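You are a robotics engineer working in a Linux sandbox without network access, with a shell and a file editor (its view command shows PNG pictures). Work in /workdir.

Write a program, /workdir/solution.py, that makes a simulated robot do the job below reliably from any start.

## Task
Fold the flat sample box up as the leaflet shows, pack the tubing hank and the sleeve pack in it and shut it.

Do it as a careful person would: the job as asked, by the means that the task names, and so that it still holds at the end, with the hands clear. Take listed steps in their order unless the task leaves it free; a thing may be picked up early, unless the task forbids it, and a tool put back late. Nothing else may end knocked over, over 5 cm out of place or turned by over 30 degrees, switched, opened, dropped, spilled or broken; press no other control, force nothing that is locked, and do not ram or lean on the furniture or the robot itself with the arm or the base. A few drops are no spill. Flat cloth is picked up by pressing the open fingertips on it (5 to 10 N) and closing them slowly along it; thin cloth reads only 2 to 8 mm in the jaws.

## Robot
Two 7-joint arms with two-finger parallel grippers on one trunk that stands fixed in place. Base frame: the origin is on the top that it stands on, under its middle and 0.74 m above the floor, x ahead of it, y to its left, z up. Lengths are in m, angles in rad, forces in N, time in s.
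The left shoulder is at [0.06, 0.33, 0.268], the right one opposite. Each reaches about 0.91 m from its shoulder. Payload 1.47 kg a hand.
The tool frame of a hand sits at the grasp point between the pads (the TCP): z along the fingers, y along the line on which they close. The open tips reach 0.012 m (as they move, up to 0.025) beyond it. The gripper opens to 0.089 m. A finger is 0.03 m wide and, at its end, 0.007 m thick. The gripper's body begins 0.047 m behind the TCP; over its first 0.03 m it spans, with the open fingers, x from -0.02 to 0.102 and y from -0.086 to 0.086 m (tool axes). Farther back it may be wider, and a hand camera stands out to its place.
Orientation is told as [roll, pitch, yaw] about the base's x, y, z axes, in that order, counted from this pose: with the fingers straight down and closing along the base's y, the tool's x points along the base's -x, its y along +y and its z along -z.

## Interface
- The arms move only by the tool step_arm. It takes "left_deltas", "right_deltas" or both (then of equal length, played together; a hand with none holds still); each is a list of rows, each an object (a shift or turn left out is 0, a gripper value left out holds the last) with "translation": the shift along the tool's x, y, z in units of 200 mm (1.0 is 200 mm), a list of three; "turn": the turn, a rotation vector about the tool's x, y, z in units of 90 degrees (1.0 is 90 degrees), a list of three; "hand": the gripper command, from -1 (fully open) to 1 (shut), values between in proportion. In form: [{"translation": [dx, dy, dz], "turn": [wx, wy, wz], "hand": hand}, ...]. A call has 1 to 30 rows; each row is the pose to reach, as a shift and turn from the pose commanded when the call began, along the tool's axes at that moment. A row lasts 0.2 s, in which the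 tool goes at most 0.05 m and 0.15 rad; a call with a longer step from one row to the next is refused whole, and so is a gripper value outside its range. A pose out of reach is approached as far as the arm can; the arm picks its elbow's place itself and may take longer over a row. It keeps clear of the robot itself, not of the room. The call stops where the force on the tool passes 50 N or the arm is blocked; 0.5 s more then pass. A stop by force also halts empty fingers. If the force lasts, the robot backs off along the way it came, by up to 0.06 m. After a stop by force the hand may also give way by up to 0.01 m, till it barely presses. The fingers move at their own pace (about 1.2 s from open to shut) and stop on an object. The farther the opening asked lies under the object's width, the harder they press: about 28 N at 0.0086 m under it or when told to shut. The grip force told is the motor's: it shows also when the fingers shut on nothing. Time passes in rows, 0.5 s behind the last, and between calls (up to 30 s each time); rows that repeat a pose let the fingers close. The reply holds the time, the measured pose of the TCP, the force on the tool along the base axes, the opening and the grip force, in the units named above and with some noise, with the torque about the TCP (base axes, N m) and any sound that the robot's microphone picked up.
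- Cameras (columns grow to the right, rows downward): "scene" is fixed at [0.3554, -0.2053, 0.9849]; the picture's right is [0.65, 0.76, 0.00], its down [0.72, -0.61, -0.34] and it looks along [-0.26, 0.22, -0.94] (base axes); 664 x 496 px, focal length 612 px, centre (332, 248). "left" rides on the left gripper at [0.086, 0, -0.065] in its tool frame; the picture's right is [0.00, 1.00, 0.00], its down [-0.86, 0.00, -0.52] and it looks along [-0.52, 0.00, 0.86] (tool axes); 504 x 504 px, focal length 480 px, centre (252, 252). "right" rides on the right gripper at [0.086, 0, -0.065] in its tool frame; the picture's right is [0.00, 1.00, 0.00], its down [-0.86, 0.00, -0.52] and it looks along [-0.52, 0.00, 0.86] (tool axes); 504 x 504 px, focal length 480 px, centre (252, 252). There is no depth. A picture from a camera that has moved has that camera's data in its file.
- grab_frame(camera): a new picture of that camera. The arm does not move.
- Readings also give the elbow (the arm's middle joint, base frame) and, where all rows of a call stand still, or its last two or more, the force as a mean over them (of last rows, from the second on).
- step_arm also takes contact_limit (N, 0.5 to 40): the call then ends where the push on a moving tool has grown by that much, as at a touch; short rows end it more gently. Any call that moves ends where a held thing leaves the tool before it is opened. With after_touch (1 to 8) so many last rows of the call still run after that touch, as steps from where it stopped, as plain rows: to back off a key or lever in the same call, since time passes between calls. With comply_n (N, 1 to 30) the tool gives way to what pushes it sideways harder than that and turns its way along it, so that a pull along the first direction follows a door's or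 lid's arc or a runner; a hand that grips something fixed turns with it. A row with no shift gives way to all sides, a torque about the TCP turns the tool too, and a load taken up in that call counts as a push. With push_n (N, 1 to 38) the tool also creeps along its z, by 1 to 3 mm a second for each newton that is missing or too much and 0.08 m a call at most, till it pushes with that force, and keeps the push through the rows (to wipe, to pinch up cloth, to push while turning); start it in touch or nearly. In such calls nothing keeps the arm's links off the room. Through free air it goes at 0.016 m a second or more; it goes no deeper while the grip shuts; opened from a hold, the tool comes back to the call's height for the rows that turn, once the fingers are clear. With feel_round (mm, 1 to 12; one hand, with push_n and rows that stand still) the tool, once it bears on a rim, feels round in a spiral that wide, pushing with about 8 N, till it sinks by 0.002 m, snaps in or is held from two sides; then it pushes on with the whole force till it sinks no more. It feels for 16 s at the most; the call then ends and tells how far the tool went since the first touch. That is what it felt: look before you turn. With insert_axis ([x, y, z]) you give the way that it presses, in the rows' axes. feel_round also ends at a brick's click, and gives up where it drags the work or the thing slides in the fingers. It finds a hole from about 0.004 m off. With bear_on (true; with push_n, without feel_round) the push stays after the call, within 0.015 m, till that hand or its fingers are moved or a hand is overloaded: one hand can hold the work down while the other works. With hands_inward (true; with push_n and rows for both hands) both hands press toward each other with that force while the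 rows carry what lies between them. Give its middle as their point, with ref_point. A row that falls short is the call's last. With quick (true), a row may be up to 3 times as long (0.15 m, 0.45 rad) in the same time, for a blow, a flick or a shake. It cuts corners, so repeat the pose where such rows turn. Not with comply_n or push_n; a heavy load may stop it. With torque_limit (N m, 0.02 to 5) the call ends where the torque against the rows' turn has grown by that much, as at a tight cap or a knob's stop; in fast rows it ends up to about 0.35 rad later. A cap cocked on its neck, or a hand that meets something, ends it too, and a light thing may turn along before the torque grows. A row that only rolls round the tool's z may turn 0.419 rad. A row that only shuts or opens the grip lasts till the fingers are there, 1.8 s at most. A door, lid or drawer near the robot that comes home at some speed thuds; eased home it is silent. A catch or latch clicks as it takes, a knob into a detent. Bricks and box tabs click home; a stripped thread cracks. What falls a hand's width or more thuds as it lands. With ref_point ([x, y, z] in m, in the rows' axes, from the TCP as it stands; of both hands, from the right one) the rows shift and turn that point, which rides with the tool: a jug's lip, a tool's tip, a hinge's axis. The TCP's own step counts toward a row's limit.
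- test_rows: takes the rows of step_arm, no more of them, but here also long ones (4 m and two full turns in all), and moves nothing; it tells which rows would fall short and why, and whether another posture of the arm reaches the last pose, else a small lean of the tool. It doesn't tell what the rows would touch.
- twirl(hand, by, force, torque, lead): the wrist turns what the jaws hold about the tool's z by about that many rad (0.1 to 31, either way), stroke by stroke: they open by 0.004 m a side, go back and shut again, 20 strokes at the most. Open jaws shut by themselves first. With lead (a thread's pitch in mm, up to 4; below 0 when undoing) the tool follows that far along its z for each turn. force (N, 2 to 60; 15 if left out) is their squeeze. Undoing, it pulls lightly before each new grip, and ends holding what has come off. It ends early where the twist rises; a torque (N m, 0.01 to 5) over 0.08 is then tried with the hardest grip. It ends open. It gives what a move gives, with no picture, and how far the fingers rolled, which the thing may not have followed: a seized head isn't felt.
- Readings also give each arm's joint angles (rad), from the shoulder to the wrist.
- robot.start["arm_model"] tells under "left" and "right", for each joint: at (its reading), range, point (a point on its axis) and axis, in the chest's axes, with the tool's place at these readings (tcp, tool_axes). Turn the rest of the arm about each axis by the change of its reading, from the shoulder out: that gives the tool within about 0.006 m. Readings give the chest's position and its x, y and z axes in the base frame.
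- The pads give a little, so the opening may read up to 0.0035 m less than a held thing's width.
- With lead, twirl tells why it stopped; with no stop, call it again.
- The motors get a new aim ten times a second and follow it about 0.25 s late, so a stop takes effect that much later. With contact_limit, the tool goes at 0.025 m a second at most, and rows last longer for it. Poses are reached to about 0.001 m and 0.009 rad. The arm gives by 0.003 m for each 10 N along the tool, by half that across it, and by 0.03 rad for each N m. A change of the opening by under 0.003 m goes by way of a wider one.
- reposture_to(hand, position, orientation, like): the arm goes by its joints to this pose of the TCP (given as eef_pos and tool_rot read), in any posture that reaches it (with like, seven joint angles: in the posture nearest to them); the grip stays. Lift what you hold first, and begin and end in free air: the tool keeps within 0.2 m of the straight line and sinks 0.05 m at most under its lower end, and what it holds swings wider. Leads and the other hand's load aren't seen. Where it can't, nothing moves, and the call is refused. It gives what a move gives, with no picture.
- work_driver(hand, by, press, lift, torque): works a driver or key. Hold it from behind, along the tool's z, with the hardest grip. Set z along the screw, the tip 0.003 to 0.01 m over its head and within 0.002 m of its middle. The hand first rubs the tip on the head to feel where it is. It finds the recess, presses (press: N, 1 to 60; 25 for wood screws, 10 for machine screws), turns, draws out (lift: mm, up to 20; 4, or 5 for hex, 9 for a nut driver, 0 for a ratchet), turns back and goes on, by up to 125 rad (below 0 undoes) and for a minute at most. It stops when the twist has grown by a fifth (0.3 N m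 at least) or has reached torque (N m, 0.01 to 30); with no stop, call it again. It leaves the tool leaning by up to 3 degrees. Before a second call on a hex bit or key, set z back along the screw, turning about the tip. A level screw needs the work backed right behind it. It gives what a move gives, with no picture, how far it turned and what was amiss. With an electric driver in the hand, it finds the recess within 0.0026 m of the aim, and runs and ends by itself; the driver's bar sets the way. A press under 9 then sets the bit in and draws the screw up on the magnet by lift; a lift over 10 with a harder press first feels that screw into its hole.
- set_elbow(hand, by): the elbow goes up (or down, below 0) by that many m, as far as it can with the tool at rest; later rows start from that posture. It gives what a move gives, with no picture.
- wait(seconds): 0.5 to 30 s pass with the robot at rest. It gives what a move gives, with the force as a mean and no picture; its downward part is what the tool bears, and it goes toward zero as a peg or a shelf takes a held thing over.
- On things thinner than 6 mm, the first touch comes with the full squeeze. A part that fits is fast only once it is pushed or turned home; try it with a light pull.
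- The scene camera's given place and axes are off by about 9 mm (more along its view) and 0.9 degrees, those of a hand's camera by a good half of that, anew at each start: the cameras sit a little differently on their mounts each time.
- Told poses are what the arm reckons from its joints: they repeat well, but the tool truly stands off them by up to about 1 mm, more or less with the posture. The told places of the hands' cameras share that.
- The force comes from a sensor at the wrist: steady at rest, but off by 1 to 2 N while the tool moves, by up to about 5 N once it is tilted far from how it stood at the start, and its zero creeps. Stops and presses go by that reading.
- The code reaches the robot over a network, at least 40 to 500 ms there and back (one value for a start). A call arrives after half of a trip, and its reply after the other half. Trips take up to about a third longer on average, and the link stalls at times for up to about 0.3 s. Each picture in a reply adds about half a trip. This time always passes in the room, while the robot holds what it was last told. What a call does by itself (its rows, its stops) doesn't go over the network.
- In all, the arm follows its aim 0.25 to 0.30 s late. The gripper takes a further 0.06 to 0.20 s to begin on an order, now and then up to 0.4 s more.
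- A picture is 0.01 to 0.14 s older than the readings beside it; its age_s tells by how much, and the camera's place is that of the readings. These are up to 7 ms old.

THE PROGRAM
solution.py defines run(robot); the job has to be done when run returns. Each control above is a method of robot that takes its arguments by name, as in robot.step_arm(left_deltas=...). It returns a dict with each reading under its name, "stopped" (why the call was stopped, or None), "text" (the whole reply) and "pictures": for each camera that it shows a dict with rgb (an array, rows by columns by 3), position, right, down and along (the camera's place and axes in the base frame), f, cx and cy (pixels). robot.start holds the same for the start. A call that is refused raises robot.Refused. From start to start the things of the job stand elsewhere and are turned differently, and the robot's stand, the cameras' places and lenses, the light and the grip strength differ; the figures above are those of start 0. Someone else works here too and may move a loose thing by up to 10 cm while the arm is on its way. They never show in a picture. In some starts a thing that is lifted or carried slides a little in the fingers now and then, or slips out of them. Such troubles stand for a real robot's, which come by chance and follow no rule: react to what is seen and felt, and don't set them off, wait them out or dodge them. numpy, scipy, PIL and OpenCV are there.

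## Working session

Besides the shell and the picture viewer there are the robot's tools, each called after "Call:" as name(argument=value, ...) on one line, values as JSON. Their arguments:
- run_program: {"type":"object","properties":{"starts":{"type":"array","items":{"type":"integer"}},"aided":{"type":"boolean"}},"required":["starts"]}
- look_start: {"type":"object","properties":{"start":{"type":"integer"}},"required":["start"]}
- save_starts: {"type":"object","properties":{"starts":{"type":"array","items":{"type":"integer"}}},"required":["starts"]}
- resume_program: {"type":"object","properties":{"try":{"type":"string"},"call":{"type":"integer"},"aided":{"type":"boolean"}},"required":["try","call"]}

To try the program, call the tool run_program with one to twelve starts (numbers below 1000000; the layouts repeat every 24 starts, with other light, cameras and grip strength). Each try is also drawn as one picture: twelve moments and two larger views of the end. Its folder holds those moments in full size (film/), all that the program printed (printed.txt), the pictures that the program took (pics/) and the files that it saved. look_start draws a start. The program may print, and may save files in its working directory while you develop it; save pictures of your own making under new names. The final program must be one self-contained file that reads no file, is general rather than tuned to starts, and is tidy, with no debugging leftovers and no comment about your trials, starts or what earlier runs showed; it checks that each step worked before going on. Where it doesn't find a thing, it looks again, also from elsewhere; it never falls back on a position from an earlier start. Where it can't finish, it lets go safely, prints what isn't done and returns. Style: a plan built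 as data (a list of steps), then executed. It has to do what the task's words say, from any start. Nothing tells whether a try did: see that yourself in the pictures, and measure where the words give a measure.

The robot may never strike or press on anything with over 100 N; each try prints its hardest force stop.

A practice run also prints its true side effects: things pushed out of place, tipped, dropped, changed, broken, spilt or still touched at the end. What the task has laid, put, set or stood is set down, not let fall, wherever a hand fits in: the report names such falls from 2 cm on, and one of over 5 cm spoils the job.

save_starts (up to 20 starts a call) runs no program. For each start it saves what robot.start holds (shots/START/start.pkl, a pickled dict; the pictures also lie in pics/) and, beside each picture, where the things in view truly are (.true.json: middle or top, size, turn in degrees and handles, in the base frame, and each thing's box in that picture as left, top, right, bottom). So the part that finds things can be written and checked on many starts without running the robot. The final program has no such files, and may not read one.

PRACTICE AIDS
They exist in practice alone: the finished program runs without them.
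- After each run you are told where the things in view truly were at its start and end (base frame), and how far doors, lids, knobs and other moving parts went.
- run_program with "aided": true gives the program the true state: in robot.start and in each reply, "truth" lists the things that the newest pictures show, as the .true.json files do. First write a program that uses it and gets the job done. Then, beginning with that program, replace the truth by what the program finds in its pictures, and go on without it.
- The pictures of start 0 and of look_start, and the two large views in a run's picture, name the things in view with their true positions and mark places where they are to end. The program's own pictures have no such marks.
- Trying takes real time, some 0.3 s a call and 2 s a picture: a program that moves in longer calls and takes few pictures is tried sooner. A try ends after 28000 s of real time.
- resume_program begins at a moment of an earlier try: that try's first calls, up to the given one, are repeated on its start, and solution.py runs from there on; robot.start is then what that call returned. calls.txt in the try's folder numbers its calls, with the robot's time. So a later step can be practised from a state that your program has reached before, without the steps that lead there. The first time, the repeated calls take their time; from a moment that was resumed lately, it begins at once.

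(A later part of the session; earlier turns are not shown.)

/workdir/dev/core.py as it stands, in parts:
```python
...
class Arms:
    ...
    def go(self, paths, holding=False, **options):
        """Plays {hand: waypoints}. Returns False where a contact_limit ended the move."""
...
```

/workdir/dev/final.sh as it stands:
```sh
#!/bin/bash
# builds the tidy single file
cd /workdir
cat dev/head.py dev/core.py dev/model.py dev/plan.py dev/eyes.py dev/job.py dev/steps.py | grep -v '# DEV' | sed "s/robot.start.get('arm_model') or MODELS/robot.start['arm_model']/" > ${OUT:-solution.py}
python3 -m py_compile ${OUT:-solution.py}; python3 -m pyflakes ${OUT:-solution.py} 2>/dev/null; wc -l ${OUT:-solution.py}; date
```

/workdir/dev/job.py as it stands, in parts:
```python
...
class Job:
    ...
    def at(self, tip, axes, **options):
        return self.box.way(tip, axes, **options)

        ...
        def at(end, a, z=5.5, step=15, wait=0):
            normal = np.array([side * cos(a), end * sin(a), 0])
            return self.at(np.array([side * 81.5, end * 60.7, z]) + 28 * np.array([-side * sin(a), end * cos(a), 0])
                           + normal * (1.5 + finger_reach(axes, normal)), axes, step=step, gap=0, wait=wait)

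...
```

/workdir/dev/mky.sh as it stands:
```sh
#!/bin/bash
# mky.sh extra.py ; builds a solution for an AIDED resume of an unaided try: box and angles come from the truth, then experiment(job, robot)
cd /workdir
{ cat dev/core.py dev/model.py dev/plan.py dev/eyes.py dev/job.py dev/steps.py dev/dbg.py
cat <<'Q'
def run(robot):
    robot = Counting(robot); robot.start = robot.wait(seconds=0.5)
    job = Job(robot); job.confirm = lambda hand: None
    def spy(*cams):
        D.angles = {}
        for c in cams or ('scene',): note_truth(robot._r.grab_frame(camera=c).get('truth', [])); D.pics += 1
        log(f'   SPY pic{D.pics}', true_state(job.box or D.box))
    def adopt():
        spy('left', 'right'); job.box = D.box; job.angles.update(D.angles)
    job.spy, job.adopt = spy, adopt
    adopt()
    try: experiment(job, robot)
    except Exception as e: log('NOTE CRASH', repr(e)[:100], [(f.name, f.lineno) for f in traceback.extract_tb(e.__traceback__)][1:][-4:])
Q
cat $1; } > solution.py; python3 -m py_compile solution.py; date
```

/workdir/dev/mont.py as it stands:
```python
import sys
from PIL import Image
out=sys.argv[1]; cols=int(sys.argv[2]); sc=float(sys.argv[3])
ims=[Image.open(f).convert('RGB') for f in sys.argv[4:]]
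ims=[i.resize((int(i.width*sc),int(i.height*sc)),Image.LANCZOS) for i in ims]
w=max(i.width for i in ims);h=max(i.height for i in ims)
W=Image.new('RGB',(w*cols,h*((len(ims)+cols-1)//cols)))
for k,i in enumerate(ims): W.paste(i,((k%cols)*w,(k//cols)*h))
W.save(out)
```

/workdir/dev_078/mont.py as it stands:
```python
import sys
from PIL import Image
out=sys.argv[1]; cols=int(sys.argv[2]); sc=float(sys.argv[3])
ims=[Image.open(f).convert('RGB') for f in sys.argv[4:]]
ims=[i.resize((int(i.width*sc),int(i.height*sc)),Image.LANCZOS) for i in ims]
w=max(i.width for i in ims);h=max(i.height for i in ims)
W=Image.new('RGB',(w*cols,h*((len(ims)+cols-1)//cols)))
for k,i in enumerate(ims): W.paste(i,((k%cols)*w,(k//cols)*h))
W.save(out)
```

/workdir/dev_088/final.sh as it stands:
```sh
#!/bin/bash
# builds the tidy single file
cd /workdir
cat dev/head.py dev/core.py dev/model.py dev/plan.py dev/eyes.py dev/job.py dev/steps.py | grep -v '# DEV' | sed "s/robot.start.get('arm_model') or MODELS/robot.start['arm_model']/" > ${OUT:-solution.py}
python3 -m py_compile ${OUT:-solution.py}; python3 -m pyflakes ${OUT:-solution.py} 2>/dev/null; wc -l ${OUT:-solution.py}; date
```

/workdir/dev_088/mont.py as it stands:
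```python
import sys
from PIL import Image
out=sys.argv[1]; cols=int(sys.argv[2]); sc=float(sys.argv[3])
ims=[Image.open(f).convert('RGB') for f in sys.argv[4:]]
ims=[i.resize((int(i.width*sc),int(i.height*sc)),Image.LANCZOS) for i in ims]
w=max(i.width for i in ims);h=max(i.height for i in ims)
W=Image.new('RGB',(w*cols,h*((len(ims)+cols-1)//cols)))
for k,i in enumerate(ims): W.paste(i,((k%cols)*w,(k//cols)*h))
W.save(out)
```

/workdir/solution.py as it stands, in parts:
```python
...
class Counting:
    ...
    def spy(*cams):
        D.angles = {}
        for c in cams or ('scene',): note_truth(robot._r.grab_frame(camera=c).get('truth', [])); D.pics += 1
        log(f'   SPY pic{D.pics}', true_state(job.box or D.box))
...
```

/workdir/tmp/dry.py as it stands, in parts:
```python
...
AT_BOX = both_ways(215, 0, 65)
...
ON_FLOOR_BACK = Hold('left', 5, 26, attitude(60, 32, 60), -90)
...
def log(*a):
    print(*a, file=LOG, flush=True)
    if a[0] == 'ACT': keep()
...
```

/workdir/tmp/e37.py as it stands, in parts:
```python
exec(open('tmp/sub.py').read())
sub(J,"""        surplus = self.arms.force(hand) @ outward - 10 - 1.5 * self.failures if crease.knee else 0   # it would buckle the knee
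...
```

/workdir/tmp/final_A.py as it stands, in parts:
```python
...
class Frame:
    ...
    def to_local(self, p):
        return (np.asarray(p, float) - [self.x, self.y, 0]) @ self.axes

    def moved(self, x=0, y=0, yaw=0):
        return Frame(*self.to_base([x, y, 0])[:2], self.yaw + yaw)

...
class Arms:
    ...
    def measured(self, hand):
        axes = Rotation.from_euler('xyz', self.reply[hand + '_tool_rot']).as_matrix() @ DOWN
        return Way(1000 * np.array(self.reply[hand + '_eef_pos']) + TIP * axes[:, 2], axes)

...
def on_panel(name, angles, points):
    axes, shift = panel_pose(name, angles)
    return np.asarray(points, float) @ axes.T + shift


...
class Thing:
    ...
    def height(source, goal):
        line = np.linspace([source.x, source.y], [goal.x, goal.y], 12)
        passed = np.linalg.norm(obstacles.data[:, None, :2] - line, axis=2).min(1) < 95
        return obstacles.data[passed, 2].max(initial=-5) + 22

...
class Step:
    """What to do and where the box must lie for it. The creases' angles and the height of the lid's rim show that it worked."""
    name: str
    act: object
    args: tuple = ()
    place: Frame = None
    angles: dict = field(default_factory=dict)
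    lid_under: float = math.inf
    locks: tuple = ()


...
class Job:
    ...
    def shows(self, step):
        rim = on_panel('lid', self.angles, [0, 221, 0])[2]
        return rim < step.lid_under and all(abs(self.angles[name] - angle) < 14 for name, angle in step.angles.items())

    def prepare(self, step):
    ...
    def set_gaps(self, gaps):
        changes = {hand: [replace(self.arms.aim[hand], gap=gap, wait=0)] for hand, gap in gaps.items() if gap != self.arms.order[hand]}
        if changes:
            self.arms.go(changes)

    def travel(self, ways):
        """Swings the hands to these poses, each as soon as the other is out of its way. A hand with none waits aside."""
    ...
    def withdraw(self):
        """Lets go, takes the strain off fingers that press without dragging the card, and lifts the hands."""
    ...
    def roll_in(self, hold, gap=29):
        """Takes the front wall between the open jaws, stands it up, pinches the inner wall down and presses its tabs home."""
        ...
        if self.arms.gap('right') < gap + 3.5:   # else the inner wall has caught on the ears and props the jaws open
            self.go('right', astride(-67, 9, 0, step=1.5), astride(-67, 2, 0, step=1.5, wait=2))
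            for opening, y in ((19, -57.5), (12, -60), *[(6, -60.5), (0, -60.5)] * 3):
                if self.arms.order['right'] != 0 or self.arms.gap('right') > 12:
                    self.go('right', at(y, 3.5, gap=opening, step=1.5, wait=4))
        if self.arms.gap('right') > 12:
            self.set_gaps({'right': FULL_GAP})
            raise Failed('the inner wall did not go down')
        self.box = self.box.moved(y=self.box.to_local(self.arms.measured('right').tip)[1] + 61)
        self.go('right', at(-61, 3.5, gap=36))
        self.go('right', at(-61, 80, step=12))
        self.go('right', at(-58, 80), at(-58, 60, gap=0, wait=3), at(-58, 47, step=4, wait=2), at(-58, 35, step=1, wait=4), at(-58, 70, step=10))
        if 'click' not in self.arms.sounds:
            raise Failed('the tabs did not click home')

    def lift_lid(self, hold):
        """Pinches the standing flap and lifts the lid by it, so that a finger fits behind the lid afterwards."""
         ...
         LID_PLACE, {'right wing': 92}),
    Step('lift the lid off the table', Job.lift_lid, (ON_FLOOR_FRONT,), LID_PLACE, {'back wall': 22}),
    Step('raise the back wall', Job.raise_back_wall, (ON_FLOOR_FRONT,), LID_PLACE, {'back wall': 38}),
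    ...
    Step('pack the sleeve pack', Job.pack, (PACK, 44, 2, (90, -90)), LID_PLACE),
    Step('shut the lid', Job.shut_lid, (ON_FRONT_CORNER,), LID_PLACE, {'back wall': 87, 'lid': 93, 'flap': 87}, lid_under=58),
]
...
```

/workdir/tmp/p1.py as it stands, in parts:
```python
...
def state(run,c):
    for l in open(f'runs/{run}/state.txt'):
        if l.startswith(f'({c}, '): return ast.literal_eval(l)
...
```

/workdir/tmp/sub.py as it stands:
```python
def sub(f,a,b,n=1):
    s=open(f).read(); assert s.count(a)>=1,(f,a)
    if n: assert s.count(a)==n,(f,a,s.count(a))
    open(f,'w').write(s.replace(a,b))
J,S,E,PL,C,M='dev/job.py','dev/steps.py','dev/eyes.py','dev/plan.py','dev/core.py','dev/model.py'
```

```bash
cd /workdir; grep -n -i "stop" runs/091_start123/calls.txt | head; sed -n 355,425p runs/091_start123/calls.txt | awk '{printf "%s@%s:%s ", $1,$2,substr($4,1,4)}'; echo; ls runs/091_start123/pics/*.png | xargs -n1 basename | tail -44 | tr '\n' ' '; echo; awk '/^ACT/{on=($0~/lift_lid/)} on' runs/089_start49/log.txt | cut -c1-120; echo; sed -n 20,60p runs/091_start121/calls.txt | awk '{printf "%s@%s:%s ", $1,$2,substr($4,1,4)}';  ls runs/091_start121/pics/*.png | xargs -n1 basename | head -26 | tr '\n' ' '
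```

```text
355@750.9:grab 356@753.4:step 357@755.5:step 358@757.4:step 359@759.5:step 360@761.8:step 361@763.3:step 362@767.3:step 363@768.6:step 364@770.7:step 365@777.4:step 366@779.4:step 367@781.5:step 368@783.6:step 369@785.7:repo 370@790.1:repo 371@792.2:step 372@792.4:grab 373@792.6:grab 374@796.3:step 375@798.5:repo 376@800.1:repo 377@800.3:grab 378@801.8:step 379@804.5:step 380@806.2:step 381@808.5:step 382@810.0:step 383@810.2:grab 384@813.6:step 385@814.7:step 386@816.6:step 387@818.2:repo 388@820.4:repo 389@822.5:step 390@822.6:grab 391@822.9:grab 392@828.4:step 393@830.6:repo 394@832.2:repo 395@832.3:grab 396@833.9:step 397@836.6:step 398@838.3:step 399@840.5:step 400@840.7:grab 401@846.6:step 402@853.3:step 403@855.0:step 404@860.3:step 405@862.6:step 406@864.4:repo 407@865.9:repo 408@868.2:step 409@868.4:grab 410@868.6:grab 411@872.1:step 412@873.6:repo 413@875.0:repo 414@875.2:grab 415@876.8:step 416@879.5:step 417@881.3:step 418@883.4:step 419@883.5:grab 420@890.4:step 421@895.5:step 422@898.0:step 423@899.4:repo 424@900.9:repo 425@903.2:step 
365_left.png 366_right.png 370_left.png 376_left.png 392_left.png 393_right.png 397_right.png 403_right.png 421_left.png 422_right.png 427_left.png 433_left.png 440_left.png 441_right.png 445_left.png 451_left.png 460_left.png 461_right.png 465_left.png 470_left.png 478_left.png 479_right.png 482_right.png 486_right.png 490_right.png 492_right.png 494_right.png 503_left.png 504_right.png 505_left.png 506_right.png 509_left.png 513_left.png 517_left.png 519_left.png 521_left.png 530_left.png 531_right.png 532_left.png 533_right.png 537_left.png 544_left.png 561_left.png 562_right.png 
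ACT lift_lid 
#388 879s | l [66. 187.5 265.5] e[-0.1 -0. -0.2] F[1.4 0.5 1.4] g36.5 | r [66. -65.2 265.9] e[0.2 0.2 -0.3] F[-0.1 -0.1 
#389 882s | l [38.8 228.1 139.3] e[0. 0. 0.] F[1.1 0.1 1.7] g36.5
#390 883s | r [34.3 -7.9 140.2] e[0. 0. 0.] F[-0.2 0.1 -0.2] g0.0
#392 885s | r [33.7 -8.5 52.7] e[-0.3 -0.5 -0.6] F[0.1 -0. -0.3] g0.0
#393 888s | r [33.4 -8.1 12.2] e[-0.6 -0.1 -0.1] F[-0.1 0.2 -0.2] g0.0
#394 890s | r [33.6 -8.1 7. ] e[-0.4 -0.1 1.7] F[-1.7 -1.8 9.1] g0.0
#395 892s | r [33.5 -8.1 6.9] e[2.3 3.7 7.3] F[-0.2 -1.7 24.4] g0.0
#397 898s | l [39.3 222.7 9.5] e[0.3 2.2 0.5] F[3. 7.6 4.9] g2.9
#398 905s | l [39.8 141.6 142. ] e[0.8 -0.3 1.7] F[-1.9 3.1 4.7] g2.9
#399 906s | l [39.8 141.5 142.1] e[0.8 -0.4 1.8] F[-1.9 3.1 4.4] g2.9
#400 912s | l [39.4 190.5 117.2] e[0.4 -0.2 0.7] F[-0.6 0.8 1.3] g36.0
#401 914s | l [39.4 189.7 140.7] e[-0. -0.8 0.7] F[-0.6 0.1 1.3] g36.0 | r [33. -8.1 139.7] e[-0.6 -0.3 -0.3] F[0.1 0. -
#402 916s | l [66.1 187.3 265.8] e[0. 0. 0.] F[1.7 0.5 1.3] g36.0
#403 918s | r [65.9 -64.7 266. ] e[0. 0. 0.] F[-0.1 -0.1 0.1] g0.0
#404 920s | l [66.2 187.2 265.3] e[0.1 -0. -0.5] F[1.5 0.3 1.5] g88.7 | r [65.7 -64.8 265.6] e[-0.2 -0.1 -0.4] F[0. -0.1
#406 SEE BW=21 FLAP=60 FW=89 IW=92 LBE=89 LFE=90 LS=90 LW=95 RBE=88 RFE=90 RS=92 RW=92 WT=87 box=[0.8 1.4] -0.0 t0
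   EST flap=47 fw=91 iw=91 lbe=94 lfe=94 ls=95 lw=93 lid=24 rbe=91 rfe=90 rs=95 rw=94 wt=87 err [1.1 1.2] -0.2 share 0.9
ACT lift_lid 
#407 932s | l [67. 186.9 265.3] e[0.1 -0. -0.5] F[1.6 0.5 1.5] g36.5 | r [65.8 -65. 265.6] e[-0.2 0. -0.4] F[0.1 0.1 0. 
#408 933s | r [34. -7.7 161.5] e[0. 0. 0.] F[0.2 0.3 0.6] g0.0
#409 935s | l [39.4 195.9 160.6] e[0. 0. 0.] F[-0.4 0.4 1.6] g36.5
#411 937s | r [33.8 -8.4 52.7] e[-0.2 -0.4 -0.6] F[0.3 0. 0.3] g0.0
#412 940s | r [34.6 -8.6 12.1] e[0.6 -0.6 -0.2] F[0.2 0. 0.1] g0.0
#413 942s | r [34.5 -8.8 6.9] e[0.5 -0.8 1.6] F[-1.9 -2.6 10.2] g0.0
#414 944s | r [34.5 -8.7 6.8] e[3.6 3.2 7.1] F[-0.1 -1.2 23.1] g0.0
#416 949s | l [38.9 209.1 64.9] e[-0.1 1.7 0.3] F[0.4 5.5 3.7] g2.9
#417 954s | l [38.9 142.8 142.2] e[-0.1 0.9 1.9] F[-2. 5. 8.3] g2.9
#418 960s | l [38.5 191. 117.3] e[-0.5 0.3 0.8] F[-0.9 0.4 1.5] g36.0
#419 962s | l [37.9 191.1 161.2] e[-0.6 0.1 0.2] F[-0.8 0.6 1.7] g36.0 | r [34.6 -9.6 160.8] e[0.1 -0.8 -0.2] F[-0. 0.1 
#420 964s | l [66.6 187.7 265.7] e[0. 0. 0.] F[1.2 0.3 1.4] g36.0
#421 966s | r [66.7 -65.8 266.1] e[0. 0. 0.] F[-0. -0.2 -0.3] g0.0
#422 968s | l [66.7 187.6 265.8] e[0. -0.2 0.1] F[1.4 0.1 1.5] g88.7 | r [66.3 -65.6 265.9] e[-0.4 0.2 -0.2] F[-0.2 0. -
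#424 SEE BW=18 FLAP=60 FW=89 IW=92 LBE=89 LFE=90 LS=90 LW=95 LID=6 RBE=88 RFE=90 RS=92 RW=92 WT=87 box=[1.1 1.2] -0.2 t0
   EST bw=7 flap=49 fw=91 iw=91 lbe=94 lfe=94 ls=95 lw=94 lid=19 rbe=91 rfe=90 rs=95 rw=94 wt=87 err [0.7 1.2] -0.2 shar
ACT lift_lid 
#425 977s | l [66.3 187.6 265.7] e[0. -0.2 -0. ] F[1.2 0.3 1.5] g36.5 | r [65.9 -65.6 265.8] e[-0.4 0.2 -0.3] F[-0.2 -0.
#426 978s | r [34.2 -8.4 162. ] e[0. 0. 0.] F[0.1 -0.3 -0.1] g0.0
#427 980s | l [39.1 195.3 162.3] e[0. 0. 0.] F[-0.4 0.6 1.6] g36.5
#429 982s | r [34.7 -7. 54.2] e[0.7 1. 0.9] F[-0.1 0.2 0.3] g0.0
#430 985s | r [34.9 -7. 13.4] e[0.9 1. 1.1] F[-0. 0.1 0.3] g0.0
#431 987s | r [34.7 -7.5 7.1] e[0.7 0.5 1.8] F[-0.8 -1.2 5. ] g0.0
#432 989s | r [34.7 -7.4 6.7] e[3.9 4.8 8.7] F[-0.7 -2.6 26.9] g0.0
#433 991s | r [34.7 -7.3 6.8] e[3.7 5.2 7.4] F[-0.5 0.4 21.5] g0.0
#435 995s | l [38.9 209.2 65.4] e[-0.1 1.8 0.8] F[0.5 3.3 3.6] g2.9
#436 1001s | l [39. 142.5 140.4] e[-0. 0.6 0.1] F[-2.2 0.8 1.3] g2.9
#437 1006s | l [37.7 191.1 116.4] e[-1.3 0.5 -0. ] F[-0.4 0.7 2. ] g36.0
#438 1009s | l [37.8 191.8 162.5] e[0. 0.6 0. ] F[-0.6 0. 1.8] g36.0 | r [34.5 -7.8 163.3] e[-0.4 -0.6 0.8] F[-0.1 -0.1 
#439 1011s | l [66.5 187.6 265.8] e[0. 0. 0.] F[1.5 0.2 1.5] g36.0
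#440 1012s | r [65.4 -65.7 266.2] e[0. 0. 0.] F[0.1 -0. -0.2] g0.0
#441 1014s | l [66.7 187.6 265.9] e[0.2 0.1 0.1] F[1.1 0.2 1.8] g88.7 | r [65.2 -65.6 266. ] e[-0.1 0. -0.2] F[0.1 -0. -
#443 SEE BW=19 FLAP=60 FW=89 IW=92 LBE=89 LFE=90 LS=90 LW=95 LID=6 RBE=88 RFE=90 RS=92 RW=92 WT=87 box=[0.7 2.2] -0.2 t0
   EST bw=10 flap=51 fw=91 iw=91 lbe=95 lfe=94 ls=95 lw=94 lid=17 rbe=91 rfe=90 rs=95 rw=94 wt=87 err [0.2 2.1] -0.1 sha

20@30.1:grab 21@35.0:grab 22@35.1:grab 23@39.1:repo 24@41.6:repo 25@41.6:grab 26@42.7:step 27@45.5:repo 28@46.5:step 29@46.5:grab 30@47.8:step 31@50.2:step 32@52.2:step 33@52.3:grab 34@53.9:step 35@54.0:grab 36@56.6:step 37@58.4:step 38@62.1:repo 39@65.3:repo 40@66.5:step 41@66.6:grab 42@66.7:grab 43@70.8:repo 44@73.2:repo 45@73.3:grab 46@74.4:step 47@77.0:repo 48@78.2:step 49@78.3:grab 50@79.5:step 51@81.9:step 52@83.8:step 53@83.9:grab 54@85.5:step 55@85.6:grab 56@90.1:step 57@90.1:grab 58@91.0:step 59@92.5:step 60@93.7:step 000_left.png 000_right.png 000_scene.png 005_left.png 006_right.png 008_left.png 012_right.png 016_left.png 020_right.png 024_left.png 025_right.png 026_left.png 028_right.png 032_left.png 036_left.png 041_left.png 044_left.png 051_left.png 052_right.png 056_left.png 061_left.png 066_left.png 068_left.png 071_left.png 081_left.png 082_right.png xargs: basename: terminated by signal 13
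```

```bash
cd /workdir && for d in runs/089_start* runs/087_start*; do echo -n "$(basename $d|cut -c1-3,10-): "; grep "^ACT" $d/log.txt | sed 's/ *$//' | uniq -c | awk '$1>1 && $3!="move_box" && $3!="fold_ears" && $3!="roll_in" && $4!="front" {printf "%s x%s; ", $3" "$4,$1}'; echo; done | grep ";"; P=runs/091_start123/pics; Q=runs/091_start121/pics; python3 dev/mont.py tmp/m.png 4 0.62 $P/422_right.png $P/433_left.png $P/441_right.png $P/461_right.png $Q/036_left.png $Q/041_left.png $Q/044_left.png $Q/061_left.png
```

```text
08948: pack tubing x2; 
08949: lift_lid  x3; 
08950: lift_lid  x3; 
08953: pack tubing x2; 
08955: pack tubing x2; 
08735: fold left x2; 
08738: survey  x6; 
08743: put_aside sleeve x2; 
08745: shut_lid  x3; shut_lid  x2; 
```

View /workdir/tmp/m.png

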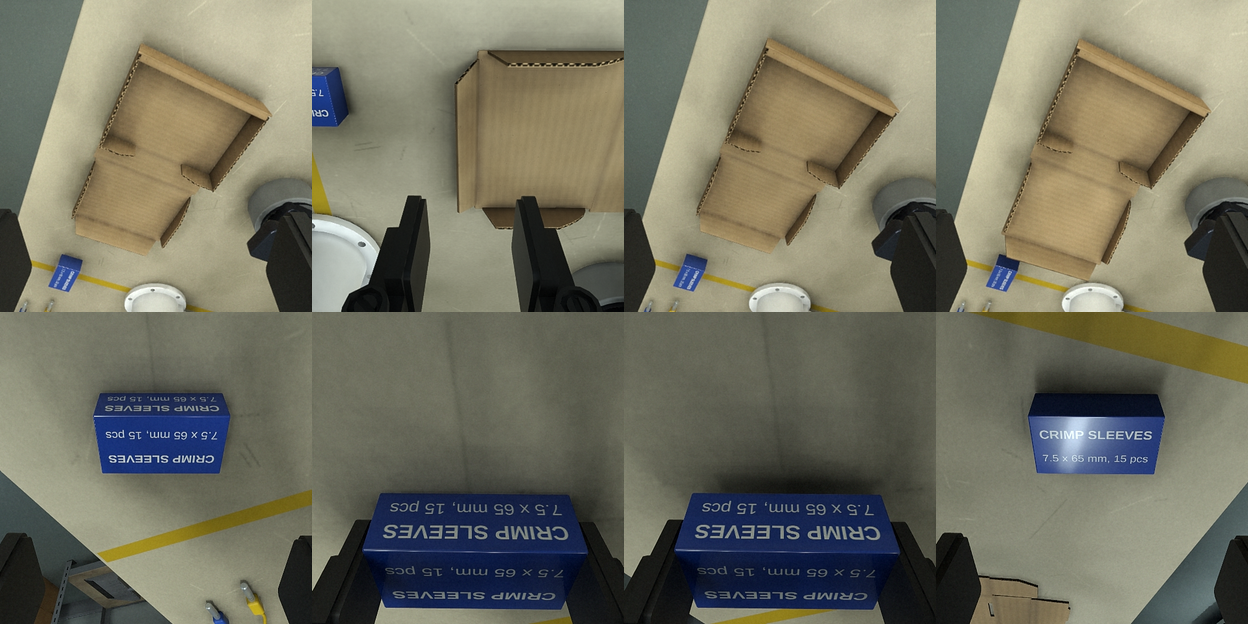

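```bash
cd /workdir && cp -r dev dev_091 && cat > tmp/e.py <<'EOF'
exec(open('tmp/sub.py').read())
sub(J, """        self.box = self.box.moved(y=self.box.to_local(self.arms.measured('right').tip)[1] + 61)
        self.go('right', at(-61, 3.5, gap=36))
""", """        self.box = self.box.moved(y=self.box.to_local(self.arms.measured('right').tip)[1] + 61)
        for _ in range(min(self.failures, 2)):   # a wall top that stays aslant keeps the tabs up: pinch higher and draw it down
            self.set_gaps({'right': 20})
            self.go('right', at(-60.5, 16.5, step=4))
            self.go('right', at(-60.5, 16.5, gap=0, wait=3))
            self.go('right', at(-60.5, 5, step=1, wait=3))
        self.go('right', at(-61, 5, gap=36))
""")
sub(J, """    angles: dict = field(default_factory=dict)
    lid_under: float = math.inf
""", """    angles: dict = field(default_factory=dict)
    slack: float = 14
    rim: tuple = (-math.inf, math.inf)
""")
sub(J, """        rim = on_panel('lid', self.angles, [0, 221, 0])[2]
        return rim < step.lid_under and all(abs(self.angles[name] - angle) < 14 for name, angle in step.angles.items())
""", """        rim = on_panel('lid', self.angles, [0, 221, 0])[2]
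        return step.rim[0] < rim < step.rim[1] and all(abs(self.angles[name] - angle) < step.slack for name, angle in step.angles.items())
""")
sub(S, """LID_PLACE, {'back wall': 22}),""", """LID_PLACE, {'back wall': 22}, slack=28, rim=(32, 110)),""")
sub(S, """lid_under=58""", """rim=(25, 58)""")
EOF
python3 tmp/e.py; grep -n "lid_under" dev/*.py; cat > dev/z2.py <<'EOF'
def experiment(self, robot):
    self.failures = 1
    try: self.roll_in(ON_FLOOR_BACK)
    except Failed as e: log('NOTE', e)
    self.withdraw(); self.travel(AT_BOX); self.spy('left', 'right')
EOF
bash dev/mky.sh dev/z2.py
```

```text
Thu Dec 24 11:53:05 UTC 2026
```

Call:
resume_program(try="runs/091_start120", call=294, aided=true)

```text
start 120: the program ran to its end; ended at 665 s after 32 calls; force stops 0; side effects: none; picture: runs/093_start120/film.png
truly, at the start (base frame, m): flat sample box middle [0.168, -0.045, 0.002], turned 58.0 degrees; tubing hank middle [0.191, -0.287, 0.009], turned -128.0 degrees; flat sample box inside top [0.166, -0.044, 0.003], turned 58.0 degrees; sleeve pack middle [0.202, 0.204, 0.013], turned 30.0 degrees; flat sample box right front ear middle [0.293, -0.005, 0.002], turned to -0.0 degrees (shut 90.0, open 0.0); flat sample box right side middle [0.221, 0.041, 0.002], turned to 0.0 degrees (shut 90.0, open 0.0); flat sample box inner wall middle [0.277, -0.114, 0.002], turned to 0.0 degrees (shut 90.0, open 0.0); flat sample box wall top middle [0.258, -0.102, 0.002], turned to -0.0 degrees (shut 90.0, open 0.0); flat sample box left front ear middle [0.186, -0.176, 0.002], turned to -0.0 degrees (shut 90.0, open 0.0); flat sample box front wall middle [0.239, -0.09, 0.002], turned to -0.0 degrees (shut 90.0, open 0.0); flat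 sample box right back ear middle [0.15, 0.084, 0.002], turned to 0.0 degrees (shut 90.0, open 0.0); flat sample box left side middle [0.114, -0.131, 0.002], turned to 0.0 degrees (shut 90.0, open 0.0); flat sample box back wall middle [0.096, -0.001, 0.002], turned to -0.0 degrees (shut 90.0, open 0.0); flat sample box right lid wing middle [0.076, 0.119, 0.002], turned to 0.0 degrees (shut 90.0, open 0.0)
truly, at the end (base frame, m): flat sample box middle [0.242, -0.009, 0.002], turned 38.0 degrees; tubing hank middle [0.191, -0.287, 0.009], turned -128.0 degrees; flat sample box inside top [0.241, -0.008, 0.003], turned 38.0 degrees; sleeve pack middle [0.253, 0.305, 0.013], turned 90.0 degrees; flat sample box wall top middle [0.28, -0.057, 0.041], turned to 88.3 degrees (shut 90.0, open 0.0); flat sample box right back ear middle [0.25, 0.075, 0.02], turned to 89.2 degrees (shut 90.0, open 0.0); flat sample box front wall middle [0.282, -0.06, 0.021], turned to 89.2 degrees (shut 90.0, open 0.0); flat sample box inner wall middle [0.277, -0.054, 0.022], turned to 90.7 degrees (shut 90.0, open 0.0); flat sample box right side middle [0.306, 0.04, 0.021], turned to 91.9 degrees (shut 90.0, open 0.0); flat sample box left side middle [0.178, -0.06, 0.021], turned to 90.2 degrees (shut 90.0, open 0.0); flat sample box right lid wing middle [0.212, 0.177, 0.002], turned to -0.0 degrees (shut 90.0, open 0.0); flat sample box back wall middle [0.19, 0.057, 0.002], turned to 0.1 degrees (shut 90.0, open 0.0); flat sample box lid middle [0.142, 0.118, 0.002], turned to -0.1 degrees (shut 90.0, open 0.0); flat sample box left back ear middle [0.158, 0.002, 0.021], turned to 89.2 degrees (shut 90.0, open 0.0); flat sample box lid flap middle [0.096, 0.177, 0.002], turned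 to 0.1 degrees (shut 90.0, open 0.0); flat sample box left lid wing middle [0.069, 0.064, 0.002], turned to 0.1 degrees (shut 90.0, open 0.0)
truly, parts that move: flat sample box right front ear turns from 90 (shut) to 0 (open) degrees: -0 at the start, -0 to 89.8 on the way, 89.5 at the end; flat sample box right side turns from 90 (shut) to 0 (open) degrees: 0 at the start, 0 to 91.9 on the way, 91.9 at the end; flat sample box inner wall turns from 90 (shut) to 0 (open) degrees: 0 at the start, 0 to 113.6 on the way, 90.7 at the end; flat sample box wall top turns from 90 (shut) to 0 (open) degrees: -0 at the start, -0 to 88.3 on the way, 88.3 at the end; flat sample box left front ear turns from 90 (shut) to 0 (open) degrees: -0 at the start, -0 to 89.8 on the way, 89.5 at the end; flat sample box front wall turns from 90 (shut) to 0 (open) degrees: -0 at the start, -0 to 90.4 on the way, 89.2 at the end; flat sample box right back ear turns from 90 (shut) to 0 (open) degrees: 0 at the start, 0 to 89.3 on the way, 89.2 at the end; flat sample box left side turns from 90 (shut) to 0 (open) degrees: 0 at the start, 0 to 90.2 on the way, 90.2 at the end
```

```bash
cd /workdir; cut -c1-140 runs/093_start120/log.txt | sed 's/ LBE=[0-9]*//; s/ RBE=[0-9]*//; s/ LS=9[012]//; s/ RS=9[012]//' | sed -n 10,100p
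```

```text
#10 618s | r [-9.7 -52.2 15.5] e[0.3 -0.7 1.5] F[1.2 -2.7 2.5] g29.1
#11 621s | r [-9.1 -52.3 3.6] e[0.9 0.2 1.6] F[-0.8 -1.8 5.1] g29.5
#12 624s | r [-9.4 -57.7 4.2] e[0.6 -0.2 0.7] F[1.2 -1. 0.9] g19.5
#13 626s | r [-10.4 -60.1 4.4] e[-0.4 -0.1 0.9] F[2.4 -2.8 -0.3] g13.3 stopped in row 6 (right hand): the held thing left the tool; the comm
#14 628s | l [4.9 25.9 10.1] e[-1.7 -0.6 9.1] F[1.3 7.3 35.7] g0.0 q[155 -42 -96 170 44 -36 99]
#15 630s | r [-9.9 -60.3 4.3] e[0.1 -0.3 0.8] F[-1.5 -1.3 4.5] g13.3
#16 632s | r [-9.7 -62.2 4. ] e[0.3 -1.7 0.5] F[0.4 -5.4 3.2] g9.3
#17 638s | r [-9.9 -62.2 4. ] e[0.1 -1.7 0.5] F[0.3 -5.6 3.2] g9.3
#18 639s | r [-9.1 -58.4 3.9] e[0.9 0.9 0.4] F[-0.2 -2.2 3.5] g19.5
#19 641s | r [-10.6 -59.2 15.4] e[-0.6 1.3 -1.1] F[0.2 2.7 -0.7] g20.1
#20 643s | r [-9.9 -61.3 15.9] e[0.1 -0.8 -0.6] F[0.4 -1.4 0.7] g9.3
#21 647s | r [-8.7 -61.5 12.9] e[1.3 -1. 7.9] F[-13.6 -6.5 32.8] g9.3
#22 648s | r [-10.1 -60.7 4.8] e[-0.1 0.3 -0.2] F[0.6 0. -0.1] g36.3
#23 650s | r [-9.7 -60.7 80.3] e[0.3 0.3 0.3] F[0.6 0.1 0.2] g36.3
#24 656s | r [-9.3 -57.6 61.1] e[0.7 0.4 -0.1] F[0.4 0.2 -0.3] g0.0 heard: click, click
#25 657s | r [-10. -57.5 70. ] e[-0. 0.5 0. ] F[0.7 -0.1 -0.1] g0.0
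#26 660s | l [6.8 33. 139.4] e[0.3 0.1 -0.6] F[0.2 -0.6 0.5] g0.0 | r [-10.7 -64.1 139.8] e[0.6 0.4 -0.2] F[0.5 0.3 0. ] g0.0
#27 663s | r [-47. -113.1 266.3] e[0. 0. 0.] F[0.6 0.3 -0.3] g0.0
#28 665s | l [109. 87.2 266. ] e[0. 0. 0.] F[0. -0. 0.1] g0.0
   SPY pic4 FW=89 IW=91 LFE=90 WT=88 box=[ 0.2 -0.2] 0.0 t0
```

```bash
cd /workdir && bash dev/final.sh && cp solution.py tmp/final_B.py && md5sum solution.py && diff tmp/final_A.py solution.py
```

```text
1367 solution.py
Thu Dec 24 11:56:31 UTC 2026
96b34b9e1e4b320acfffb1ea9b3a4a36  solution.py
848c848,849
<     lid_under: float = math.inf
---
>     slack: float = 14
>     rim: tuple = (-math.inf, math.inf)
904c905
<         return rim < step.lid_under and all(abs(self.angles[name] - angle) < 14 for name, angle in step.angles.items())
---
>         return step.rim[0] < rim < step.rim[1] and all(abs(self.angles[name] - angle) < step.slack for name, angle in step.angles.items())
1179c1180,1185
<         self.go('right', at(-61, 3.5, gap=36))
---
>         for _ in range(min(self.failures, 2)):   # a wall top that stays aslant keeps the tabs up: pinch higher and draw it down
>             self.set_gaps({'right': 20})
>             self.go('right', at(-60.5, 16.5, step=4))
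>             self.go('right', at(-60.5, 16.5, gap=0, wait=3))
>             self.go('right', at(-60.5, 5, step=1, wait=3))
>         self.go('right', at(-61, 5, gap=36))
1345c1351
<     Step('lift the lid off the table', Job.lift_lid, (ON_FLOOR_FRONT,), LID_PLACE, {'back wall': 22}),
---
>     Step('lift the lid off the table', Job.lift_lid, (ON_FLOOR_FRONT,), LID_PLACE, {'back wall': 22}, slack=28, rim=(32, 110)),
1349c1355
<     Step('shut the lid', Job.shut_lid, (ON_FRONT_CORNER,), LID_PLACE, {'back wall': 87, 'lid': 93, 'flap': 87}, lid_under=58),
---
>     Step('shut the lid', Job.shut_lid, (ON_FRONT_CORNER,), LID_PLACE, {'back wall': 87, 'lid': 93, 'flap': 87}, rim=(25, 58)),
```

Call:
run_program(starts=[144,145,146,147,148,149,150,151,152,153,154,155], aided=false)

```text
start 144: the program ran to its end; ended at 1080 s after 506 calls; force stops 0; side effects: none; picture: runs/094_start144/film.png
truly, at the start (base frame, m): flat sample box middle [0.168, -0.045, 0.002], turned 58.0 degrees; tubing hank middle [0.191, -0.287, 0.009], turned -128.0 degrees; flat sample box inside top [0.166, -0.044, 0.003], turned 58.0 degrees; sleeve pack middle [0.202, 0.204, 0.013], turned 30.0 degrees; flat sample box right front ear middle [0.293, -0.005, 0.002], turned to -0.0 degrees (shut 90.0, open 0.0); flat sample box right side middle [0.221, 0.041, 0.002], turned to 0.0 degrees (shut 90.0, open 0.0); flat sample box inner wall middle [0.277, -0.114, 0.002], turned to 0.0 degrees (shut 90.0, open 0.0); flat sample box wall top middle [0.258, -0.102, 0.002], turned to -0.0 degrees (shut 90.0, open 0.0); flat sample box front wall middle [0.239, -0.09, 0.002], turned to -0.0 degrees (shut 90.0, open 0.0); flat sample box right back ear middle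 [0.15, 0.084, 0.002], turned to 0.0 degrees (shut 90.0, open 0.0); flat sample box left front ear middle [0.186, -0.176, 0.002], turned to -0.0 degrees (shut 90.0, open 0.0); flat sample box back wall middle [0.096, -0.001, 0.002], turned to -0.0 degrees (shut 90.0, open 0.0)
truly, at the end (base frame, m): flat sample box middle [0.205, -0.059, 0.002], turned -1.0 degrees; flat sample box inside top [0.205, -0.057, 0.003], turned -1.0 degrees; flat sample box wall top middle [0.204, -0.12, 0.04], turned to 91.5 degrees (shut 90.0, open 0.0); flat sample box lid middle [0.205, -0.051, 0.041], turned to 92.9 degrees (shut 90.0, open 0.0); flat sample box lid flap middle [0.205, -0.111, 0.026], turned to 86.2 degrees (shut 90.0, open 0.0); flat sample box right lid wing middle [0.282, -0.055, 0.027], turned to 92.1 degrees (shut 90.0, open 0.0); flat sample box right side middle [0.286, -0.06, 0.021], turned to 91.9 degrees (shut 90.0, open 0.0); flat sample box front wall middle [0.204, -0.123, 0.021], turned to 89.2 degrees (shut 90.0, open 0.0); flat sample box inner wall middle [0.205, -0.116, 0.021], turned to 87.4 degrees (shut 90.0, open 0.0); flat sample box back wall middle [0.206, 0.007, 0.021], turned to 86.7 degrees (shut 90.0, open 0.0); flat sample box left lid wing middle [0.129, -0.053, 0.027], turned to 92.9 degrees (shut 90.0, open 0.0); flat sample box left side middle [0.124, -0.058, 0.021], turned to 90.2 degrees (shut 90.0, open 0.0); yellow probe sleeve middle [0.252, 0.449, 0.007], turned -90.0 degrees
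truly, parts that move: flat sample box right front ear turns from 90 (shut) to 0 (open) degrees: -0 at the start, -75.9 to 145.9 on the way, 89.5 at the end; flat sample box right side turns from 90 (shut) to 0 (open) degrees: 0 at the start, 0 to 159.6 on the way, 91.9 at the end; flat sample box inner wall turns from 90 (shut) to 0 (open) degrees: 0 at the start, -1.2 to 108.6 on the way, 87.4 at the end; flat sample box wall top turns from 90 (shut) to 0 (open) degrees: -0 at the start, -0 to 98.9 on the way, 91.5 at the end; flat sample box front wall turns from 90 (shut) to 0 (open) degrees: -0 at the start, -0 to 91.4 on the way, 89.2 at the end; flat sample box right back ear turns from 90 (shut) to 0 (open) degrees: 0 at the start, -75.9 to 115 on the way, 89.4 at the end; flat sample box left front ear turns from 90 (shut) to 0 (open) degrees: -0 at the start, -73.9 to 148.2 on the way, 89.5 at the end; flat sample box back wall turns from 90 (shut) to 0 (open) degrees: -0 at the start, -0.2 to 90.7 on the way, 86.7 at the end
fold: the finger slid off the edge
roll_in: the inner wall did not go down
The box is folded, packed and shut.

start 145: the program ran to its end; ended at 1085 s after 528 calls; force stops 0; side effects: none; picture: runs/094_start145/film.png
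truly, at the start (base frame, m): flat sample box middle [0.186, -0.116, 0.002], turned 96.0 degrees; tubing hank middle [0.215, -0.3, 0.009], turned -102.0 degrees; flat sample box inside top [0.184, -0.116, 0.003], turned 96.0 degrees; sleeve pack middle [0.295, 0.16, 0.013], turned -26.0 degrees; flat sample box inner wall middle [0.315, -0.102, 0.002], turned to 0.0 degrees (shut 90.0, open 0.0); flat sample box wall top middle [0.292, -0.105, 0.002], turned to -0.0 degrees (shut 90.0, open 0.0); flat sample box front wall middle [0.269, -0.107, 0.002], turned to -0.0 degrees (shut 90.0, open 0.0); flat sample box right front ear middle [0.26, -0.007, 0.002], turned to -0.0 degrees (shut 90.0, open 0.0); flat sample box left front ear middle [0.281, -0.207, 0.002], turned to -0.0 degrees (shut 90.0, open 0.0); flat sample box right side middle [0.176, -0.015, 0.002], turned to 0.0 degrees (shut 90.0, open 0.0); flat sample box left side middle [0.197, -0.216, 0.002], turned to 0.0 degrees (shut 90.0, open 0.0); flat sample box back wall middle [0.103, -0.125, 0.002], turned to -0.0 degrees (shut 90.0, open 0.0); flat sample box right back ear middle [0.093, -0.024, 0.002], turned to 0.0 degrees (shut 90.0, open 0.0)
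truly, at the end (base frame, m): flat sample box middle [0.206, -0.059, 0.002], turned -1.0 degrees; flat sample box inside top [0.206, -0.057, 0.003], turned -1.0 degrees; flat sample box wall top middle [0.205, -0.12, 0.041], turned to 89.5 degrees (shut 90.0, open 0.0); flat sample box lid middle [0.206, -0.051, 0.041], turned to 92.8 degrees (shut 90.0, open 0.0); flat sample box right lid wing middle [0.282, -0.055, 0.027], turned to 92.5 degrees (shut 90.0, open 0.0); flat sample box lid flap middle [0.205, -0.111, 0.026], turned to 86.3 degrees (shut 90.0, open 0.0); flat sample box right side middle [0.286, -0.06, 0.021], turned to 91.9 degrees (shut 90.0, open 0.0); flat sample box inner wall middle [0.205, -0.116, 0.021], turned to 89.5 degrees (shut 90.0, open 0.0); flat sample box front wall middle [0.205, -0.123, 0.021], turned to 89.2 degrees (shut 90.0, open 0.0); flat sample box back wall middle [0.206, 0.007, 0.021], turned to 86.7 degrees (shut 90.0, open 0.0); flat sample box left lid wing middle [0.129, -0.053, 0.027], turned to 92.7 degrees (shut 90.0, open 0.0); flat sample box left side middle [0.124, -0.057, 0.021], turned to 90.2 degrees (shut 90.0, open 0.0); yellow probe sleeve middle [0.302, 0.399, 0.007], turned -90.0 degrees; green probe sleeve middle [0.206, 0.406, 0.007], turned -90.0 degrees; red probe sleeve middle [0.254, 0.434, 0.007], turned -90.0 degrees; blue probe sleeve middle [0.35, 0.426, 0.007], turned -90.0 degrees
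truly, parts that move: flat sample box inner wall turns from 90 (shut) to 0 (open) degrees: 0 at the start, -1.3 to 108.4 on the way, 89.5 at the end; flat sample box wall top turns from 90 (shut) to 0 (open) degrees: -0 at the start, -0 to 98.9 on the way, 89.5 at the end; flat sample box front wall turns from 90 (shut) to 0 (open) degrees: -0 at the start, -0 to 91.1 on the way, 89.2 at the end; flat sample box right front ear turns from 90 (shut) to 0 (open) degrees: -0 at the start, -75 to 144.2 on the way, 89.5 at the end; flat sample box left front ear turns from 90 (shut) to 0 (open) degrees: -0 at the start, -75.3 to 142.3 on the way, 89.5 at the end; flat sample box right side turns from 90 (shut) to 0 (open) degrees: 0 at the start, -0.1 to 159.3 on the way, 91.9 at the end; flat sample box left side turns from 90 (shut) to 0 (open) degrees: 0 at the start, 0 to 159.4 on the way, 90.2 at the end; flat sample box back wall turns from 90 (shut) to 0 (open) degrees: -0 at the start, -0.2 to 90.7 on the way, 86.7 at the end
fold: the finger slid off the edge
roll_in: the inner wall did not go down
The box is folded, packed and shut.

start 146: the program ran to its end; ended at 1032 s after 508 calls; force stops 0; side effects: none; picture: runs/094_start146/film.png
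truly, at the start (base frame, m): flat sample box middle [0.205, -0.06, 0.002], turned 64.0 degrees; flat sample box inside top [0.203, -0.06, 0.003], turned 64.0 degrees; sleeve pack middle [0.001, 0.148, 0.013], turned 129.0 degrees; flat sample box right front ear middle [0.325, -0.007, 0.002], turned to -0.0 degrees (shut 90.0, open 0.0); flat sample box inner wall middle [0.321, -0.117, 0.002], turned to 0.0 degrees (shut 90.0, open 0.0); flat sample box wall top middle [0.3, -0.107, 0.002], turned to -0.0 degrees (shut 90.0, open 0.0); flat sample box front wall middle [0.28, -0.097, 0.002], turned to -0.0 degrees (shut 90.0, open 0.0); flat sample box right side middle [0.249, 0.031, 0.002], turned to 0.0 degrees (shut 90.0, open 0.0); flat sample box right back ear middle [0.174, 0.067, 0.002], turned to 0.0 degrees (shut 90.0, open 0.0); flat sample box back wall middle [0.129, -0.024, 0.002], turned to -0.0 degrees (shut 90.0, open 0.0); flat sample box left side middle [0.16, -0.151, 0.002], turned to 0.0 degrees (shut 90.0, open 0.0)
truly, at the end (base frame, m): flat sample box middle [0.207, -0.057, 0.002], turned 0.0 degrees; flat sample box inside top [0.207, -0.056, 0.003], turned 0.0 degrees; flat sample box wall top middle [0.207, -0.118, 0.041], turned to 88.2 degrees (shut 90.0, open 0.0); flat sample box lid middle [0.207, -0.05, 0.041], turned to 92.8 degrees (shut 90.0, open 0.0); flat sample box lid flap middle [0.207, -0.11, 0.026], turned to 86.2 degrees (shut 90.0, open 0.0); flat sample box right lid wing middle [0.283, -0.053, 0.027], turned to 92.6 degrees (shut 90.0, open 0.0); flat sample box inner wall middle [0.207, -0.114, 0.022], turned to 90.8 degrees (shut 90.0, open 0.0); flat sample box front wall middle [0.207, -0.122, 0.021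], turned to 89.2 degrees (shut 90.0, open 0.0); flat sample box right side middle [0.288, -0.058, 0.021], turned to 91.9 degrees (shut 90.0, open 0.0); flat sample box back wall middle [0.207, 0.008, 0.021], turned to 86.7 degrees (shut 90.0, open 0.0); flat sample box left lid wing middle [0.131, -0.052, 0.027], turned to 91.9 degrees (shut 90.0, open 0.0); flat sample box left side middle [0.126, -0.057, 0.021], turned to 90.3 degrees (shut 90.0, open 0.0); yellow probe sleeve middle [0.252, 0.449, 0.007], turned -90.0 degrees
truly, parts that move: flat sample box right front ear turns from 90 (shut) to 0 (open) degrees: -0 at the start, -74.2 to 145.1 on the way, 89.5 at the end; flat sample box inner wall turns from 90 (shut) to 0 (open) degrees: 0 at the start, -1.4 to 108.2 on the way, 90.8 at the end; flat sample box wall top turns from 90 (shut) to 0 (open) degrees: -0 at the start, -0 to 98.3 on the way, 88.2 at the end; flat sample box front wall turns from 90 (shut) to 0 (open) degrees: -0 at the start, -0.1 to 91 on the way, 89.2 at the end; flat sample box right side turns from 90 (shut) to 0 (open) degrees: 0 at the start, 0 to 159.1 on the way, 91.9 at the end; flat sample box right back ear turns from 90 (shut) to 0 (open) degrees: 0 at the start, -74.1 to 116.9 on the way, 89.4 at the end; flat sample box back wall turns from 90 (shut) to 0 (open) degrees: -0 at the start, -0.2 to 90.7 on the way, 86.7 at the end; flat sample box left side turns from 90 (shut) to 0 (open) degrees: 0 at the start, 0 to 158.8 on the way, 90.3 at the end
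fold: the finger slid off the edge
fold: the finger slid off the edge
The box is folded, packed and shut.

start 147: the program ran to its end; ended at 1047 s after 491 calls; force stops 0; side effects: none; picture: runs/094_start147/film.png
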